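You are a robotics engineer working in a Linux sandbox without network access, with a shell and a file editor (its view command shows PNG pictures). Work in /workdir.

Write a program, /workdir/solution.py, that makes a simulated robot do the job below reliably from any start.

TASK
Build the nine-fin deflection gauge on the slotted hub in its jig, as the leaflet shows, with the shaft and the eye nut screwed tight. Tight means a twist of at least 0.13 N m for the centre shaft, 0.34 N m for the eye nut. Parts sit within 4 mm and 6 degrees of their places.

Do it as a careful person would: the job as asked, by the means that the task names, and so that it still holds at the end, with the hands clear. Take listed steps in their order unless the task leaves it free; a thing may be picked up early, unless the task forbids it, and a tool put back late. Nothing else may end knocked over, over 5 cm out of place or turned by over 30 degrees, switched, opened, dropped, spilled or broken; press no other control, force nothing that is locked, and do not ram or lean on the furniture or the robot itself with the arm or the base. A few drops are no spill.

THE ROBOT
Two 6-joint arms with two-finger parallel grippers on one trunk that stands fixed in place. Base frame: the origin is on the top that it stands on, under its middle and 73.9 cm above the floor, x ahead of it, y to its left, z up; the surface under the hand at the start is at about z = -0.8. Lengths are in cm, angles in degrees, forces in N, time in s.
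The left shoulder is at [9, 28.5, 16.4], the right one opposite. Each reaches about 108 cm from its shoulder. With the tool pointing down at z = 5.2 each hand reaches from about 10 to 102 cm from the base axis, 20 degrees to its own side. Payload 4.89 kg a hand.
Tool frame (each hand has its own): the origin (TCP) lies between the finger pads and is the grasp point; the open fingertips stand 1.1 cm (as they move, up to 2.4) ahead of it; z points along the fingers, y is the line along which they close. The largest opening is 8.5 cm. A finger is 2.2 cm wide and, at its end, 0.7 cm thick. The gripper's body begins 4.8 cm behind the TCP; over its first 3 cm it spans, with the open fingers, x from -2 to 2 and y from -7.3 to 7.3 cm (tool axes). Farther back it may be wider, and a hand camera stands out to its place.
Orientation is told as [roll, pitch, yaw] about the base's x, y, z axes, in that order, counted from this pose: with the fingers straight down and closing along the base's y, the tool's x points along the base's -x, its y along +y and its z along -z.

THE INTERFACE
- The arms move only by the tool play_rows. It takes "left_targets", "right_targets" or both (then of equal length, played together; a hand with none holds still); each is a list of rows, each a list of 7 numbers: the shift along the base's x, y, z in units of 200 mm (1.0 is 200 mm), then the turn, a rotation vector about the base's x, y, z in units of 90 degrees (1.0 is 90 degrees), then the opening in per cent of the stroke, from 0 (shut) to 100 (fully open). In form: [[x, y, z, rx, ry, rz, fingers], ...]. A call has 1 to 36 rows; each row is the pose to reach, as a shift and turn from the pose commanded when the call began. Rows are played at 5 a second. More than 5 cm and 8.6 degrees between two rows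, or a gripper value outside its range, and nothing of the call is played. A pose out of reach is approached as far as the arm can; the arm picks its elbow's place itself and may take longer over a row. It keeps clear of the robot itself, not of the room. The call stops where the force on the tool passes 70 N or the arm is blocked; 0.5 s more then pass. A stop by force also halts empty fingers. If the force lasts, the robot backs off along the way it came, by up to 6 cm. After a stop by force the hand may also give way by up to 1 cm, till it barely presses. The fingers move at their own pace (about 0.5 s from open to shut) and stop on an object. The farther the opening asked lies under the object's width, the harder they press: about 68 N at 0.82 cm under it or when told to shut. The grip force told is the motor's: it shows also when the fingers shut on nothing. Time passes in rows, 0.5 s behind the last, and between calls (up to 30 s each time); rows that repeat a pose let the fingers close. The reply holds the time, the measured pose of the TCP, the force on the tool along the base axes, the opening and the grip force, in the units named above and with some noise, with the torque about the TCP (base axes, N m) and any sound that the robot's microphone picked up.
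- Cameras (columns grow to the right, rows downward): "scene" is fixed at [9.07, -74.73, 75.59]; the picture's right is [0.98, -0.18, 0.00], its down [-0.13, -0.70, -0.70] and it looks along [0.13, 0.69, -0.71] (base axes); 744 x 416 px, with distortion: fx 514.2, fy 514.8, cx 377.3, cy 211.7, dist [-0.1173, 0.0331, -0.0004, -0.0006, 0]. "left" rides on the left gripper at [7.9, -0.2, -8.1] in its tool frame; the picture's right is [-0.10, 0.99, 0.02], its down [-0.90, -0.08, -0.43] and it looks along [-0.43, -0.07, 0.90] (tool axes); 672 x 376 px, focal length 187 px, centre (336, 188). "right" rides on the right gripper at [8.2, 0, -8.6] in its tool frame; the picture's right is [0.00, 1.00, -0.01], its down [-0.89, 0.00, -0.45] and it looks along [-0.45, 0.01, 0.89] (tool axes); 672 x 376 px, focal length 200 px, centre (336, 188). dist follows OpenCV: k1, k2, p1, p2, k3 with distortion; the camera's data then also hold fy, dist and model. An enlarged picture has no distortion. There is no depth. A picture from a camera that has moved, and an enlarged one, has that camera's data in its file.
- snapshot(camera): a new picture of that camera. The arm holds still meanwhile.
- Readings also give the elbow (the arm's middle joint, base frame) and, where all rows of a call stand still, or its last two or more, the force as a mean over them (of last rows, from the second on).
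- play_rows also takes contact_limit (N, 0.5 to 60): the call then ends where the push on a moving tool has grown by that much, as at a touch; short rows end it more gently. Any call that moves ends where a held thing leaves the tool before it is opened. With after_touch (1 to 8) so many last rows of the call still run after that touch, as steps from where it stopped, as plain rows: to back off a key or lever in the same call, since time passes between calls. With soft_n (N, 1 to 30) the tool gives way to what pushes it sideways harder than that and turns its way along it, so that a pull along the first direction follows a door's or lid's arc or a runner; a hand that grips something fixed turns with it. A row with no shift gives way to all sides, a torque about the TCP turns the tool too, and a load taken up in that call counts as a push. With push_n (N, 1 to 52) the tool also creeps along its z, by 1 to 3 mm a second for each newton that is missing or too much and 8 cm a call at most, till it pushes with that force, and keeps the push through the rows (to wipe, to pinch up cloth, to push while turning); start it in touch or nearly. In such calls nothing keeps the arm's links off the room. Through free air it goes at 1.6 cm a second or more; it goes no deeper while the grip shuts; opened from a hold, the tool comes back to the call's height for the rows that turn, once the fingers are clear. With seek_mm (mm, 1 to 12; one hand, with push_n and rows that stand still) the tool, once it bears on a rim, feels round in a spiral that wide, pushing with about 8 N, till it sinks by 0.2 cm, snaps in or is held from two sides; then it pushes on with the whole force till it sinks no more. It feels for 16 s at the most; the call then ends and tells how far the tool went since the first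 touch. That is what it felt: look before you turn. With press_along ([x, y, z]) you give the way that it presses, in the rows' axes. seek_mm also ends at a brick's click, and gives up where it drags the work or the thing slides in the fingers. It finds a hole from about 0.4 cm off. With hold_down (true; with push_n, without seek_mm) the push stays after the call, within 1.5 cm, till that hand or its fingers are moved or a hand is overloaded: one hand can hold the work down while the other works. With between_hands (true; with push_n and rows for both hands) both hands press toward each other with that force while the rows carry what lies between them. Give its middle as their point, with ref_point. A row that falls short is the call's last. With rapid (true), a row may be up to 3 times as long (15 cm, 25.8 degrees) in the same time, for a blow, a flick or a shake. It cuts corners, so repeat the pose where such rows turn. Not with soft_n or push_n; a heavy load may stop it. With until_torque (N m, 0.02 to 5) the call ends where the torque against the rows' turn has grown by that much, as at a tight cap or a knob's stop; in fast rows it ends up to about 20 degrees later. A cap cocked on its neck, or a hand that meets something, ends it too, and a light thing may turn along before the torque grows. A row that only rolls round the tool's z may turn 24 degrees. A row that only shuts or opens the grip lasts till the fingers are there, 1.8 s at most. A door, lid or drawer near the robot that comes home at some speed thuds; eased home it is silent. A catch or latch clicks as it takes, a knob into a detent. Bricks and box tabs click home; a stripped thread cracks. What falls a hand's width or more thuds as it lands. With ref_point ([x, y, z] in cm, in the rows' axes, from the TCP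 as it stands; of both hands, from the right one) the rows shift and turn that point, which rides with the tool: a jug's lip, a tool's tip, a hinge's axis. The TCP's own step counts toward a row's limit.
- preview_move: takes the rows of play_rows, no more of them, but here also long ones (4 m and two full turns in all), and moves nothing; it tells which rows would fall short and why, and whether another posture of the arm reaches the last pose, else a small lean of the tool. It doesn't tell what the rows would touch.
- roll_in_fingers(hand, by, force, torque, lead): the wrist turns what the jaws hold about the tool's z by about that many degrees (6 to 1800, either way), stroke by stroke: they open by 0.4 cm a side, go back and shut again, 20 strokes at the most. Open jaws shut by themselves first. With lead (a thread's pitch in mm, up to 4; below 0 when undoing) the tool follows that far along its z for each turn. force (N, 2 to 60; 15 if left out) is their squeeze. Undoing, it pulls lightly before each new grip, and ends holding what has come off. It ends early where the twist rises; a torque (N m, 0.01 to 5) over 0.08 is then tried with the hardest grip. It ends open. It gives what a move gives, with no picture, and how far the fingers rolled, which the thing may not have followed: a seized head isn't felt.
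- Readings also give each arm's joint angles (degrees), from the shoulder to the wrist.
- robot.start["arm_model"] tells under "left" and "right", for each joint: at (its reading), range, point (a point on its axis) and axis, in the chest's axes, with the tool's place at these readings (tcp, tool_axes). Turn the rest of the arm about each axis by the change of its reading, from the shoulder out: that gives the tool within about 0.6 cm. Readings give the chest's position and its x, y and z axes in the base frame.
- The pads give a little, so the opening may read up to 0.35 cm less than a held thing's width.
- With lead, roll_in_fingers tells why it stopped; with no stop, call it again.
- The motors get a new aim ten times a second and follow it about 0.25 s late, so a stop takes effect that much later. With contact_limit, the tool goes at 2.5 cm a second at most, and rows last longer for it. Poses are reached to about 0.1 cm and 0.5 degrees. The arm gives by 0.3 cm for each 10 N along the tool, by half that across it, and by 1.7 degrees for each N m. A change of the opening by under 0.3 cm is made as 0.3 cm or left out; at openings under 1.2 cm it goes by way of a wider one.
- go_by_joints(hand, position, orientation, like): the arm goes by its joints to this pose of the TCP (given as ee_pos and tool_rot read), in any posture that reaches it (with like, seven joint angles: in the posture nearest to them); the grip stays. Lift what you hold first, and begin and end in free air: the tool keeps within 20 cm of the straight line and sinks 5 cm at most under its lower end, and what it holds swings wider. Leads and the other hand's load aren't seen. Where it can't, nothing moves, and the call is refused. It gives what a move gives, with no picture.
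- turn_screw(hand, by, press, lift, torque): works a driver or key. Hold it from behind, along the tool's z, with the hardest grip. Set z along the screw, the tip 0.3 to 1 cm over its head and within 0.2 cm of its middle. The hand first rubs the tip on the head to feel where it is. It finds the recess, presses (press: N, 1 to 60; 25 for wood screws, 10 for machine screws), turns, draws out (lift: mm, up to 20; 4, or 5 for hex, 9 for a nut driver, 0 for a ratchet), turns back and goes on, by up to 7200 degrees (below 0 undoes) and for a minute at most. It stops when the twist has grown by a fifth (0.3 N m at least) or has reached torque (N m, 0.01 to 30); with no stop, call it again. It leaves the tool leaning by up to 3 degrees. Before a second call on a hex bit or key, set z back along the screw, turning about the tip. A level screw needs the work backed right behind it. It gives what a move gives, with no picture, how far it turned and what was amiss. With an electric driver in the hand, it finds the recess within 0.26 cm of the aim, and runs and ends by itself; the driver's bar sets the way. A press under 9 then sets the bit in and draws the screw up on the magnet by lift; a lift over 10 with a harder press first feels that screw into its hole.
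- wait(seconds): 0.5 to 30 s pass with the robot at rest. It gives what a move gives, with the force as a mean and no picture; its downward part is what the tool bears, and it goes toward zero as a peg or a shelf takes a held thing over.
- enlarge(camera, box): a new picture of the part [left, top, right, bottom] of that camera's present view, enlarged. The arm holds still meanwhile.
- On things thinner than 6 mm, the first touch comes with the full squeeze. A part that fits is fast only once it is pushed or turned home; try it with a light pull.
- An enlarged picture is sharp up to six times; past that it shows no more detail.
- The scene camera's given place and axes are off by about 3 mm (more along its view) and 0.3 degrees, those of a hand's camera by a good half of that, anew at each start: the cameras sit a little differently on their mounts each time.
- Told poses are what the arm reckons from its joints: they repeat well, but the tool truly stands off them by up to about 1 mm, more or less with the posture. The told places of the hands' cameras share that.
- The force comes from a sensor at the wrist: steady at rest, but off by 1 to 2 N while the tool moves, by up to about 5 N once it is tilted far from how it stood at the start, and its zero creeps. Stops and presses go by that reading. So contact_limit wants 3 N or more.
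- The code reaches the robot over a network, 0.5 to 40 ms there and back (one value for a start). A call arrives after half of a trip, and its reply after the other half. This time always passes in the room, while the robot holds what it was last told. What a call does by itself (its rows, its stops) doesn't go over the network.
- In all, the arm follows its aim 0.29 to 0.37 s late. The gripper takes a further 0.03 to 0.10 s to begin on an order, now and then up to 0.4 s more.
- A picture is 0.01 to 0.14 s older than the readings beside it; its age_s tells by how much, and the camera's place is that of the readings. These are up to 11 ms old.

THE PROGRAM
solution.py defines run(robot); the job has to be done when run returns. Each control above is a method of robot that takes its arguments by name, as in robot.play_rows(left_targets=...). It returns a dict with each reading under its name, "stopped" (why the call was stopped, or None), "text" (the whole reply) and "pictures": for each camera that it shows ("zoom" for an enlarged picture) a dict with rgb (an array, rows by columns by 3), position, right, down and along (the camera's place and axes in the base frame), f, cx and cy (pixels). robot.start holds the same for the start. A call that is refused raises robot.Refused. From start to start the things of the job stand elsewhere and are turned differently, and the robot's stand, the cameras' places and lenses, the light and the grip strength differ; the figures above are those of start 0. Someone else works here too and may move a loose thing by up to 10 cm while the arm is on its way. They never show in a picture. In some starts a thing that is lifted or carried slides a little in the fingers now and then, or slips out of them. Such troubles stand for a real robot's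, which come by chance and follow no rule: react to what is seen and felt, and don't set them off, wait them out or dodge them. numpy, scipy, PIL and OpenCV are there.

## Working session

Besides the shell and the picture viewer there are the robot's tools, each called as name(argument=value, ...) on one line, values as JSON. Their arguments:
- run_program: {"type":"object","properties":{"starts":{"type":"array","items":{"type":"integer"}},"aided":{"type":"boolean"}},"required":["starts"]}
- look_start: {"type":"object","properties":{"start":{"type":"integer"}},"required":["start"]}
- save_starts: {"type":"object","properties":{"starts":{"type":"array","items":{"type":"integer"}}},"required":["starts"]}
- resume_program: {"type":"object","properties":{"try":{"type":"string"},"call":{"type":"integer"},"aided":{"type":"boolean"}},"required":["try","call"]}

Start 0 reads:
t: 0.0
left_ee_pos: [42.74, 36.41, 35.32]
left_tool_rot: [-0.1, 0.0, 0.1]
left_contact_force: [0.0, 0.0, 0.0]
left_torque: [0.0, 0.0, 0.0]
left_grip_width: 8.51
left_grasp_force: 0.1
left_joint angles: [-12.6, -19.9, 0.0, 105.3, 85.4, 89.9, -12.5]
left_elbow: [-7.89, 38.21, 56.41]
right_ee_pos: [47.28, -3.8, 30.17]
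right_tool_rot: [0.0, -0.1, 0.1]
right_contact_force: [0.0, 0.0, 0.0]
right_torque: [0.0, 0.0, 0.0]
right_grip_width: 8.51
right_grasp_force: 0.0
right_joint angles: [29.0, 7.6, 0.0, 88.5, 96.2, 90.0, 28.9]
right_elbow: [10.59, -38.7, 58.5]
chest position: [0.01, 0.01, 16.39]
chest axes: [[1.0, 0.0, 0.0], [0.0, 1.0, 0.0], [0.0, 0.0, 1.0]]
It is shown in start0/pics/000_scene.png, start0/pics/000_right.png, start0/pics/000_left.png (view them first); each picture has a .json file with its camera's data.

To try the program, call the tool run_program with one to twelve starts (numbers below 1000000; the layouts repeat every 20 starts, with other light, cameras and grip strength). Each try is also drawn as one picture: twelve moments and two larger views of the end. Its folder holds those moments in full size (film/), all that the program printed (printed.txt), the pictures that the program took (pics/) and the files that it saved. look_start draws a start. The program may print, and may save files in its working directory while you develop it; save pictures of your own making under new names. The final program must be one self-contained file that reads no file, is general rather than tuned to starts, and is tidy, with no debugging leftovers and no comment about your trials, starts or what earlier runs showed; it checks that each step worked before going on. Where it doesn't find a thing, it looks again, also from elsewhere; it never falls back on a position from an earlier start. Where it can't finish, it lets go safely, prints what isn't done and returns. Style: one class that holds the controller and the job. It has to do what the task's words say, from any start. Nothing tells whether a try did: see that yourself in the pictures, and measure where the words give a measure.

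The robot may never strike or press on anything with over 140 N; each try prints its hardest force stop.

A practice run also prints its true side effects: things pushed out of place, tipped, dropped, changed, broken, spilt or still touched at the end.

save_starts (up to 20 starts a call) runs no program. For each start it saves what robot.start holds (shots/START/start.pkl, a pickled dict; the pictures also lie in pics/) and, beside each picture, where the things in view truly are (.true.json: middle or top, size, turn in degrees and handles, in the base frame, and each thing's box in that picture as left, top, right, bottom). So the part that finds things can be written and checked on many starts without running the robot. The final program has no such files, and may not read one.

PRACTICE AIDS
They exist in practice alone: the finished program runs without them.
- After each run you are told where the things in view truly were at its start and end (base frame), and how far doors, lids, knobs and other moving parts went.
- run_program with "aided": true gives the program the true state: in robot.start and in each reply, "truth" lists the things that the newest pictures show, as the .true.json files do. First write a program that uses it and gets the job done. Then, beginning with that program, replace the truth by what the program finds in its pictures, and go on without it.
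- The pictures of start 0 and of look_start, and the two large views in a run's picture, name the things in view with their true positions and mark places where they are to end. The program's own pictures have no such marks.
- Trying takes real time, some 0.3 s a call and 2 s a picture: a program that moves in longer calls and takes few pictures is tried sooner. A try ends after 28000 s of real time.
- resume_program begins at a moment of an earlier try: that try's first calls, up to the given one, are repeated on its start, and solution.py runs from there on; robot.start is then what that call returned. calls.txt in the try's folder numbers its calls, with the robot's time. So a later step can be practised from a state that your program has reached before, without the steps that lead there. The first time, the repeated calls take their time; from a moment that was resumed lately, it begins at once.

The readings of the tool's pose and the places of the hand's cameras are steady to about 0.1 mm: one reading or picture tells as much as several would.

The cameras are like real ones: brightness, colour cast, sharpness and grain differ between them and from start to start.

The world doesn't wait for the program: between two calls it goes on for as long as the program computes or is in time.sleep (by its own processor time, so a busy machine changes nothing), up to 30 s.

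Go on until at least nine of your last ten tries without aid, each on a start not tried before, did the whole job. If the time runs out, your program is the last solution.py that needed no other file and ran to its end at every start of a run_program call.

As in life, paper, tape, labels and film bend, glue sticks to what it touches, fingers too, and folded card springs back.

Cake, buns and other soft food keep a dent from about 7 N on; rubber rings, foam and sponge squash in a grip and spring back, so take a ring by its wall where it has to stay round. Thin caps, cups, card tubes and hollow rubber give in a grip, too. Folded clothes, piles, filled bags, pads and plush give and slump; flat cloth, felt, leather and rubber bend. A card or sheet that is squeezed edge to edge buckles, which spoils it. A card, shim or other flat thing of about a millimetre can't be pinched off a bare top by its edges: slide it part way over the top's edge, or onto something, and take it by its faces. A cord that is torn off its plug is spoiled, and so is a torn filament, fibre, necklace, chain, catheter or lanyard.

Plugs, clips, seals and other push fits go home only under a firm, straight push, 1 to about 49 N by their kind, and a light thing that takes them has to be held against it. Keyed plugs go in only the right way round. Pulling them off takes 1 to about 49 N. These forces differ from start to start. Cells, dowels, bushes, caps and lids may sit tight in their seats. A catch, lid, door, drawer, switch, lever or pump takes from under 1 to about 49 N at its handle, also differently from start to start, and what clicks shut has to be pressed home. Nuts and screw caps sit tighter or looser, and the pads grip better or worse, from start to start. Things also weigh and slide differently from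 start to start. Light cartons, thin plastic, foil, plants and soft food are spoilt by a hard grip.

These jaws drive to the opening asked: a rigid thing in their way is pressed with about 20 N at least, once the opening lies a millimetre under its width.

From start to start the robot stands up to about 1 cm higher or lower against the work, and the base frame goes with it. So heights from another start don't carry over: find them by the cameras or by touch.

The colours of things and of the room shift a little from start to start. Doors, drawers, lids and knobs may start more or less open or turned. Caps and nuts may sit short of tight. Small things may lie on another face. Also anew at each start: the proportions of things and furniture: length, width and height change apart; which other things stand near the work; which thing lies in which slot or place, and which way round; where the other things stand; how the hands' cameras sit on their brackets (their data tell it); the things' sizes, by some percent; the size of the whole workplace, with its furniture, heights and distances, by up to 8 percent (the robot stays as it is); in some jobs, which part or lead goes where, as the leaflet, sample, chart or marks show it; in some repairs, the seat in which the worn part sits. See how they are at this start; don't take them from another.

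```bash
cd /workdir && ls -laR . | head -50 && cat start0/pics/*.json
```

```text
.:
total 16
drwxr-xr-x  4 agent agent 4096 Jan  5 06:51 .
drwxr-xr-x 22 root  root  4096 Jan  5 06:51 ..
drwxr-xr-x  2 agent agent 4096 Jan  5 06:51 pics
drwxr-xr-x  3 agent agent 4096 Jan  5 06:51 start0

./pics:
total 8
drwxr-xr-x 2 agent agent 4096 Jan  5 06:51 .
drwxr-xr-x 4 agent agent 4096 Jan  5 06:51 ..

./start0:
total 12
drwxr-xr-x 3 agent agent 4096 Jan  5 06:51 .
drwxr-xr-x 4 agent agent 4096 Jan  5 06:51 ..
drwxr-xr-x 2 agent agent 4096 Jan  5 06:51 pics

./start0/pics:
total 1184
drwxr-xr-x 2 agent agent   4096 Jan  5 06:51 .
drwxr-xr-x 3 agent agent   4096 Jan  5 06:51 ..
-rw-r--r-- 1 agent agent    195 Jan  1  1970 000_left.json
-rw-r--r-- 1 agent agent 360804 Jan  1  1970 000_left.png
-rw-r--r-- 1 agent agent    196 Jan  1  1970 000_right.json
-rw-r--r-- 1 agent agent 336754 Jan  1  1970 000_right.png
-rw-r--r-- 1 agent agent    275 Jan  1  1970 000_scene.json
-rw-r--r-- 1 agent agent 485944 Jan  1  1970 000_scene.png
{"position": [34.9, 36.29, 43.29], "right": [0.1015, 0.9945, -0.0272], "down": [0.8994, -0.0801, 0.4297], "along": [0.4251, -0.068, -0.9025], "f": 187.1, "cx": 336.0, "cy": 188.0, "age_s": 0.019}{"position": [39.05, -3.78, 38.74], "right": [-0.0045, 0.9999, 0.0131], "down": [0.8928, -0.0019, 0.4506], "along": [0.4506, 0.0138, -0.8927], "f": 199.5, "cx": 336.0, "cy": 188.0, "age_s": 0.027}{"position": [9.07, -74.73, 75.59], "right": [0.9839, -0.1787, 0.0], "down": [-0.1271, -0.6999, -0.7028], "along": [0.1256, 0.6915, -0.7114], "f": 514.2, "cx": 377.3, "cy": 211.7, "fy": 514.8, "dist": [-0.1173, 0.0331, -0.0004, -0.0006, 0], "model": "radial", "age_s": 0.046}
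```

View /workdir/start0/pics/000_scene.png

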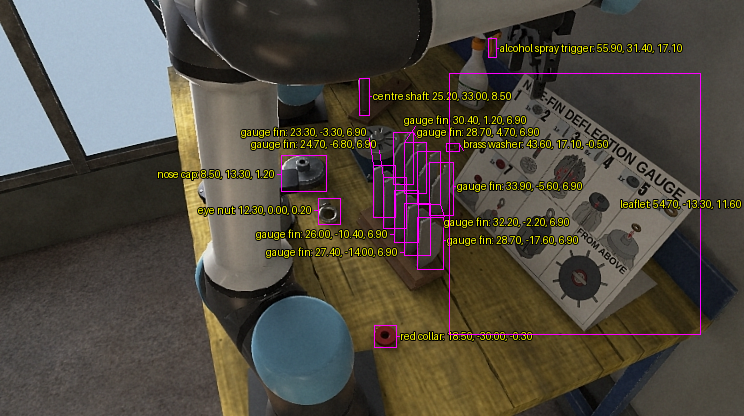

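View /workdir/start0/pics/000_right.png

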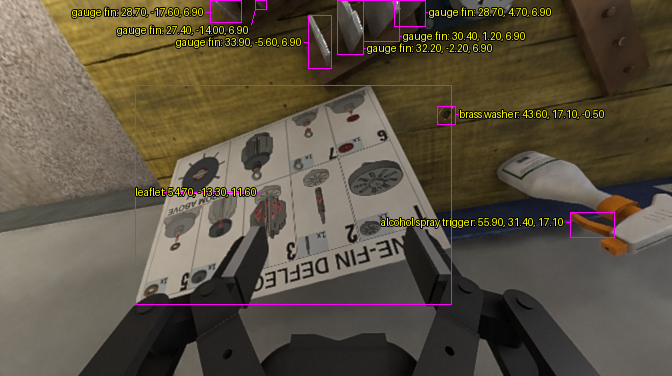

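View /workdir/start0/pics/000_left.png

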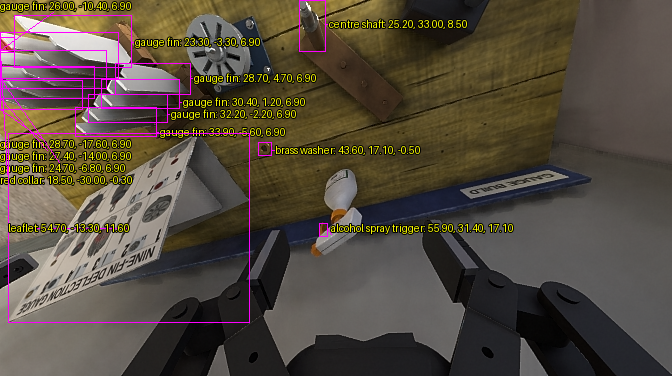

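save_starts(starts=[0,1,2,3,4,5,6,7,8,9,10,11,12,13,14,15,16,17,18,19])

```text
shots/0: start.pkl, pics/000_scene.true.json, pics/000_right.true.json, pics/000_left.true.json
shots/1: start.pkl, pics/000_scene.true.json, pics/000_right.true.json, pics/000_left.true.json
shots/2: start.pkl, pics/000_scene.true.json, pics/000_right.true.json, pics/000_left.true.json
shots/3: start.pkl, pics/000_scene.true.json, pics/000_right.true.json, pics/000_left.true.json
shots/4: start.pkl, pics/000_scene.true.json, pics/000_right.true.json, pics/000_left.true.json
shots/5: start.pkl, pics/000_scene.true.json, pics/000_right.true.json, pics/000_left.true.json
shots/6: start.pkl, pics/000_scene.true.json, pics/000_right.true.json, pics/000_left.true.json
shots/7: start.pkl, pics/000_scene.true.json, pics/000_right.true.json, pics/000_left.true.json
shots/8: start.pkl, pics/000_scene.true.json, pics/000_right.true.json, pics/000_left.true.json
shots/9: start.pkl, pics/000_scene.true.json, pics/000_right.true.json, pics/000_left.true.json
shots/10: start.pkl, pics/000_scene.true.json, pics/000_right.true.json, pics/000_left.true.json
shots/11: start.pkl, pics/000_scene.true.json, pics/000_right.true.json, pics/000_left.true.json
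shots/12: start.pkl, pics/000_scene.true.json, pics/000_right.true.json, pics/000_left.true.json
shots/13: start.pkl, pics/000_scene.true.json, pics/000_right.true.json, pics/000_left.true.json
shots/14: start.pkl, pics/000_scene.true.json, pics/000_right.true.json, pics/000_left.true.json
shots/15: start.pkl, pics/000_scene.true.json, pics/000_right.true.json, pics/000_left.true.json
shots/16: start.pkl, pics/000_scene.true.json, pics/000_right.true.json, pics/000_left.true.json
shots/17: start.pkl, pics/000_scene.true.json, pics/000_right.true.json, pics/000_left.true.json
shots/18: start.pkl, pics/000_scene.true.json, pics/000_right.true.json, pics/000_left.true.json
shots/19: start.pkl, pics/000_scene.true.json, pics/000_right.true.json, pics/000_left.true.json
```

```bash
cd /workdir && ls -R shots | head -30; nproc; free -g; python3 -c "import cv2, scipy, numpy; print(cv2.__version__, scipy.__version__, numpy.__version__)"; python3 --version
```

```text
shots:
0
1
10
11
12
13
14
15
16
17
18
19
2
3
4
5
6
7
8
9

shots/0:
pics
start.pkl

shots/0/pics:
000_left.json
000_left.png
000_left.true.json
2
               total        used        free      shared  buff/cache   available
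Mem:               3           0           3           0           0           3
Swap:              0           0           0
4.12.0 1.16.1 2.3.5
Python 3.13.15
```

```bash
cd /workdir && cat shots/0/pics/000_scene.true.json; echo; cat shots/0/pics/000_left.true.json; echo; python3 -c "
import pickle
d=pickle.load(open('shots/0/start.pkl','rb'))
for k,v in d.items():
    if k!='pictures': print(k,':',v)
print({k:{a:(b if a!='rgb' else b.shape) for a,b in v.items()} for k,v in d['pictures'].items()})
"
```

```text
{"time_s": 0.0, "things": [{"name": "gauge fin", "centre": [28.7, -17.6, 6.9], "size": [4.6, 0.5, 13.8], "yaw": 21.0, "tilt": 0, "foot_top_z": [0.0, 13.9], "box": [417, 217, 443, 269]}, {"name": "gauge fin", "centre": [27.4, -14.0, 6.9], "size": [4.6, 0.5, 13.8], "yaw": 21.0, "tilt": 0, "foot_top_z": [0.0, 13.9], "box": [404, 203, 430, 255]}, {"name": "gauge fin", "centre": [26.0, -10.4, 6.9], "size": [4.6, 0.5, 13.8], "yaw": 21.0, "tilt": 0, "foot_top_z": [0.0, 13.9], "box": [394, 190, 418, 242]}, {"name": "gauge fin", "centre": [24.7, -6.8, 6.9], "size": [4.6, 0.5, 13.8], "yaw": 21.0, "tilt": 0, "foot_top_z": [0.0, 13.9], "box": [383, 177, 406, 228]}, {"name": "gauge fin", "centre": [23.3, -3.3, 6.9], "size": [4.6, 0.5, 13.8], "yaw": 21.0, "tilt": 0, "foot_top_z": [0.0, 13.9], "box": [373, 165, 395, 217]}, {"name": "gauge fin", "centre": [28.7, 4.7, 6.9], "size": [4.6, 0.5, 13.8], "yaw": -153.0, "tilt": 0, "foot_top_z": [0.0, 13.9], "box": [393, 132, 413, 184]}, {"name": "gauge fin", "centre": [30.4, 1.2, 6.9], "size": [4.6, 0.5, 13.8], "yaw": -153.0, "tilt": 0, "foot_top_z": [0.0, 13.9], "box": [404, 142, 426, 193]}, {"name": "gauge fin", "centre": [32.2, -2.2, 6.9], "size": [4.6, 0.5, 13.8], "yaw": -153.0, "tilt": 0, "foot_top_z": [0.0, 13.9], "box": [417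, 151, 440, 204]}, {"name": "gauge fin", "centre": [33.9, -5.6, 6.9], "size": [4.6, 0.5, 13.8], "yaw": -153.0, "tilt": 0, "foot_top_z": [0.0, 13.9], "box": [429, 162, 453, 215]}, {"name": "nose cap", "centre": [8.5, 13.3, 1.2], "size": [10.0, 10.0, 4.0], "yaw": 93.0, "tilt": 0, "foot_top_z": [-0.8, 3.2], "box": [281, 155, 326, 191]}, {"name": "brass washer", "centre": [43.6, 17.1, -0.5], "size": [3.1, 3.1, 0.5], "yaw": 125.0, "tilt": 0, "foot_top_z": [-0.8, -0.3], "box": [446, 143, 459, 151]}, {"name": "red collar", "centre": [18.5, -30.0, -0.3], "size": [3.7, 3.7, 0.9], "yaw": 41.0, "tilt": 0, "foot_top_z": [-0.8, 0.1], "box": [374, 325, 396, 347]}, {"name": "centre shaft", "centre": [25.2, 33.0, 8.5], "size": [2.3, 2.3, 16.3], "yaw": 136.0, "tilt": 0, "foot_top_z": [0.4, 16.7], "box": [359, 78, 369, 115]}, {"name": "eye nut", "centre": [12.3, 0.0, 0.2], "size": [4.5, 2.5, 5.8], "yaw": 14.0, "tilt": 101, "foot_top_z": [-1.6, 1.9], "box": [318, 198, 340, 224]}, {"name": "alcohol spray trigger", "centre": [55.9, 31.4, 17.1], "handles": [[56.2, 30.8, 16.5]], "moves": "turns", "axis": [0.83, 0.56, 0.0], "pivot": [55.7, 31.7, 19.3], "now": -0.0, "shut_open": [0.0, 20.0], "box": [488, 38, 496, 57]}, {"name": "leaflet", "centre": [54.7, -13.3, 11.6], "size": [40.3, 19.8, 24.7], "yaw": -70.0, "tilt": 0, "foot_top_z": [-0.8, 23.9], "box": [449, 73, 700, 334]}]}
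{"time_s": 0.0, "things": [{"name": "gauge fin", "centre": [28.7, -17.6, 6.9], "size": [4.6, 0.5, 13.8], "yaw": 21.0, "tilt": 0, "foot_top_z": [0.0, 13.9], "box": [0, 80, 82, 109]}, {"name": "gauge fin", "centre": [27.4, -14.0, 6.9], "size": [4.6, 0.5, 13.8], "yaw": 21.0, "tilt": 0, "foot_top_z": [0.0, 13.9], "box": [0, 66, 94, 98]}, {"name": "gauge fin", "centre": [26.0, -10.4, 6.9], "size": [4.6, 0.5, 13.8], "yaw": 21.0, "tilt": 0, "foot_top_z": [0.0, 13.9], "box": [0, 50, 106, 88]}, {"name": "gauge fin", "centre": [24.7, -6.8, 6.9], "size": [4.6, 0.5, 13.8], "yaw": 21.0, "tilt": 0, "foot_top_z": [0.0, 13.9], "box": [0, 32, 118, 78]}, {"name": "gauge fin", "centre": [23.3, -3.3, 6.9], "size": [4.6, 0.5, 13.8], "yaw": 21.0, "tilt": 0, "foot_top_z": [0.0, 13.9], "box": [14, 15, 131, 67]}, {"name": "gauge fin", "centre": [28.7, 4.7, 6.9], "size": [4.6, 0.5, 13.8], "yaw": -153.0, "tilt": 0, "foot_top_z": [0.0, 13.9], "box": [115, 63, 190, 94]}, {"name": "gauge fin", "centre": [30.4, 1.2, 6.9], "size": [4.6, 0.5, 13.8], "yaw": -153.0, "tilt": 0, "foot_top_z": [0.0, 13.9], "box": [101, 79, 179, 108]}, {"name": "gauge fin", "centre": [32.2, -2.2, 6.9], "size": [4.6, 0.5, 13.8], "yaw": -153.0, "tilt": 0, "foot_top_z": [0.0, 13.9], "box": [88, 94, 167, 122]}, {"name": "gauge fin", "centre": [33.9, -5.6, 6.9], "size": [4.6, 0.5, 13.8], "yaw": -153.0, "tilt": 0, "foot_top_z": [0.0, 13.9], "box": [75, 107, 156, 136]}, {"name": "nose cap", "centre": [8.5, 13.3, 1.2], "size": [10.0, 10.0, 4.0], "yaw": 93.0, "tilt": 0, "foot_top_z": [-0.8, 3.2]}, {"name": "brass washer", "centre": [43.6, 17.1, -0.5], "size": [3.1, 3.1, 0.5], "yaw": 125.0, "tilt": 0, "foot_top_z": [-0.8, -0.3], "box": [258, 142, 271, 155]}, {"name": "red collar", "centre": [18.5, -30.0, -0.3], "size": [3.7, 3.7, 0.9],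 "yaw": 41.0, "tilt": 0, "foot_top_z": [-0.8, 0.1], "box": [0, 37, 14, 52]}, {"name": "centre shaft", "centre": [25.2, 33.0, 8.5], "size": [2.3, 2.3, 16.3], "yaw": 136.0, "tilt": 0, "foot_top_z": [0.4, 16.7], "box": [299, 0, 325, 51]}, {"name": "eye nut", "centre": [12.3, 0.0, 0.2], "size": [4.5, 2.5, 5.8], "yaw": 14.0, "tilt": 101, "foot_top_z": [-1.6, 1.9]}, {"name": "alcohol spray trigger", "centre": [55.9, 31.4, 17.1], "handles": [[56.2, 30.8, 16.5]], "moves": "turns", "axis": [0.83, 0.56, 0.0], "pivot": [55.7, 31.7, 19.3], "now": -0.0, "shut_open": [0.0, 20.0], "box": [319, 223, 327, 236]}, {"name": "leaflet", "centre": [54.7, -13.3, 11.6], "size": [40.3, 19.8, 24.7], "yaw": -70.0, "tilt": 0, "foot_top_z": [-0.8, 23.9], "box": [8, 133, 249, 322]}]}
stopped : None
text : t: 0.0
left_ee_pos: [42.74, 36.41, 35.32]
left_tool_rot: [-0.1, 0.0, 0.1]
left_contact_force: [0.0, 0.0, 0.0]
left_torque: [0.0, 0.0, 0.0]
left_grip_width: 8.51
left_grasp_force: 0.1
left_joint angles: [-12.6, -19.9, 0.0, 105.3, 85.4, 89.9, -12.5]
left_elbow: [-7.89, 38.21, 56.41]
right_ee_pos: [47.28, -3.8, 30.17]
right_tool_rot: [0.0, -0.1, 0.1]
right_contact_force: [0.0, 0.0, 0.0]
right_torque: [0.0, 0.0, 0.0]
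right_grip_width: 8.51
right_grasp_force: 0.0
right_joint angles: [29.0, 7.6, 0.0, 88.5, 96.2, 90.0, 28.9]
right_elbow: [10.59, -38.7, 58.5]
chest position: [0.01, 0.01, 16.39]
chest axes: [[1.0, 0.0, 0.0], [0.0, 1.0, 0.0], [0.0, 0.0, 1.0]]
t : 0.0
left_ee_pos : [42.74, 36.41, 35.32]
left_tool_rot : [-0.1, 0.0, 0.1]
left_contact_force : [0.0, 0.0, 0.0]
left_torque : [0.0, 0.0, 0.0]
left_grip_width : 8.51
left_grasp_force : 0.1
left_joint angles : [-12.6, -19.9, 0.0, 105.3, 85.4, 89.9, -12.5]
left_elbow : [-7.89, 38.21, 56.41]
right_ee_pos : [47.28, -3.8, 30.17]
right_tool_rot : [0.0, -0.1, 0.1]
right_contact_force : [0.0, 0.0, 0.0]
right_torque : [0.0, 0.0, 0.0]
right_grip_width : 8.51
right_grasp_force : 0.0
right_joint angles : [29.0, 7.6, 0.0, 88.5, 96.2, 90.0, 28.9]
right_elbow : [10.59, -38.7, 58.5]
chest position : [0.01, 0.01, 16.39]
chest axes : [[1.0, 0.0, 0.0], [0.0, 1.0, 0.0], [0.0, 0.0, 1.0]]
arm_model : {'left': {'at': [-12.55, -19.86, 0.0, 105.27, 85.43, 89.91, -12.46], 'range': [[-170.0, 170.0], [-95.0, 112.0], [0.0, 0.0], [2.0, 164.0], [-66.0, 273.0], [-170.0, 170.0], [-175.0, 175.0]], 'point': [[6.0, 42.0, 0.0], [9.0, 28.53, 0.0], [9.0, 28.53, 0.0], [-7.94, 38.18, 39.98], [30.2, 46.67, 43.11], [32.96, 34.27, 43.11], [42.73, 36.43, 33.12]], 'axis': [[0.0, 0.0, -1.0], [-0.2173, 0.9761, 0.0], [0.0, 0.0, 0.0], [-0.2173, 0.9761, 0.0], [0.2173, -0.9761, 0.0], [0.9761, 0.2173, 0.0004], [-0.0007, 0.0015, 1.0]], 'slides': [False, False, False, False, False, False, False], 'tcp': [42.74, 36.41, 18.91], 'tool_axes': [[-1.0, -0.0017, -0.0007], [-0.0016, 1.0, -0.0015], [0.0007, -0.0015, -1.0]]}, 'right': {'at': [29.01, 7.58, 0.0, 88.52, 96.19, 90.03, 28.93], 'range': [[-170.0, 170.0], [-95.0, 112.0], [0.0, 0.0], [2.0, 164.0], [-66.0, 273.0], [-170.0, 170.0], [-175.0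, 175.0]], 'point': [[6.0, -42.0, 0.0], [-0.69, -29.93, 0.0], [-0.69, -29.93, 0.0], [10.56, -38.67, 42.13], [44.65, -19.77, 37.97], [38.49, -8.66, 37.97], [47.25, -3.81, 27.98]], 'axis': [[0.0, 0.0, 1.0], [-0.485, 0.8745, 0.0], [0.0, 0.0, 0.0], [-0.485, 0.8745, 0.0], [0.485, -0.8745, 0.0], [-0.8745, -0.485, -0.0015], [0.0016, 0.0002, -1.0]], 'slides': [False, False, False, False, False, False, False], 'tcp': [47.28, -3.8, 13.78], 'tool_axes': [[-1.0, -0.0015, -0.0016], [-0.0015, 1.0, 0.0002], [0.0016, 0.0002, -1.0]]}}
{'scene': {'position': array([  9.07, -74.73,  75.59]), 'right': array([ 0.9839, -0.1787,  0.    ]), 'down': array([-0.1271, -0.6999, -0.7028]), 'along': array([ 0.1256,  0.6915, -0.7114]), 'f': 514.2, 'cx': 377.3, 'cy': 211.7, 'fy': 514.8, 'dist': array([-0.1173,  0.0331, -0.0004, -0.0006,  0.    ]), 'model': 'radial', 'age_s': 0.046, 'rgb': (416, 744, 3)}, 'right': {'position': array([39.05, -3.78, 38.74]), 'right': array([-0.0045,  0.9999,  0.0131]), 'down': array([ 0.8928, -0.0019,  0.4506]), 'along': array([ 0.4506,  0.0138, -0.8927]), 'f': 199.5, 'cx': 336.0, 'cy': 188.0, 'age_s': 0.027, 'rgb': (376, 672, 3)}, 'left': {'position': array([34.9 , 36.29, 43.29]), 'right': array([ 0.1015,  0.9945, -0.0272]), 'down': array([ 0.8994, -0.0801,  0.4297]), 'along': array([ 0.4251, -0.068 , -0.9025]), 'f': 187.1, 'cx': 336.0, 'cy': 188.0, 'age_s': 0.019, 'rgb': (376, 672, 3)}}
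```

```bash
cd /workdir && mkdir -p tmp && python3 -c "
import cv2, numpy as np
for part in range(2):
  ims=[cv2.imread(f'shots/{i}/pics/000_scene.png') for i in range(part*10,part*10+10)]
  for i,im in enumerate(ims): cv2.putText(im,str(part*10+i),(10,30),0,1,(0,0,255),2)
  ims+= [ims[0]*0]*2
  cv2.imwrite(f'tmp/scenes{part}.png',np.vstack([np.hstack(ims[r*3:r*3+3]) for r in range(4)]))
"
```

```text
(no output)
```

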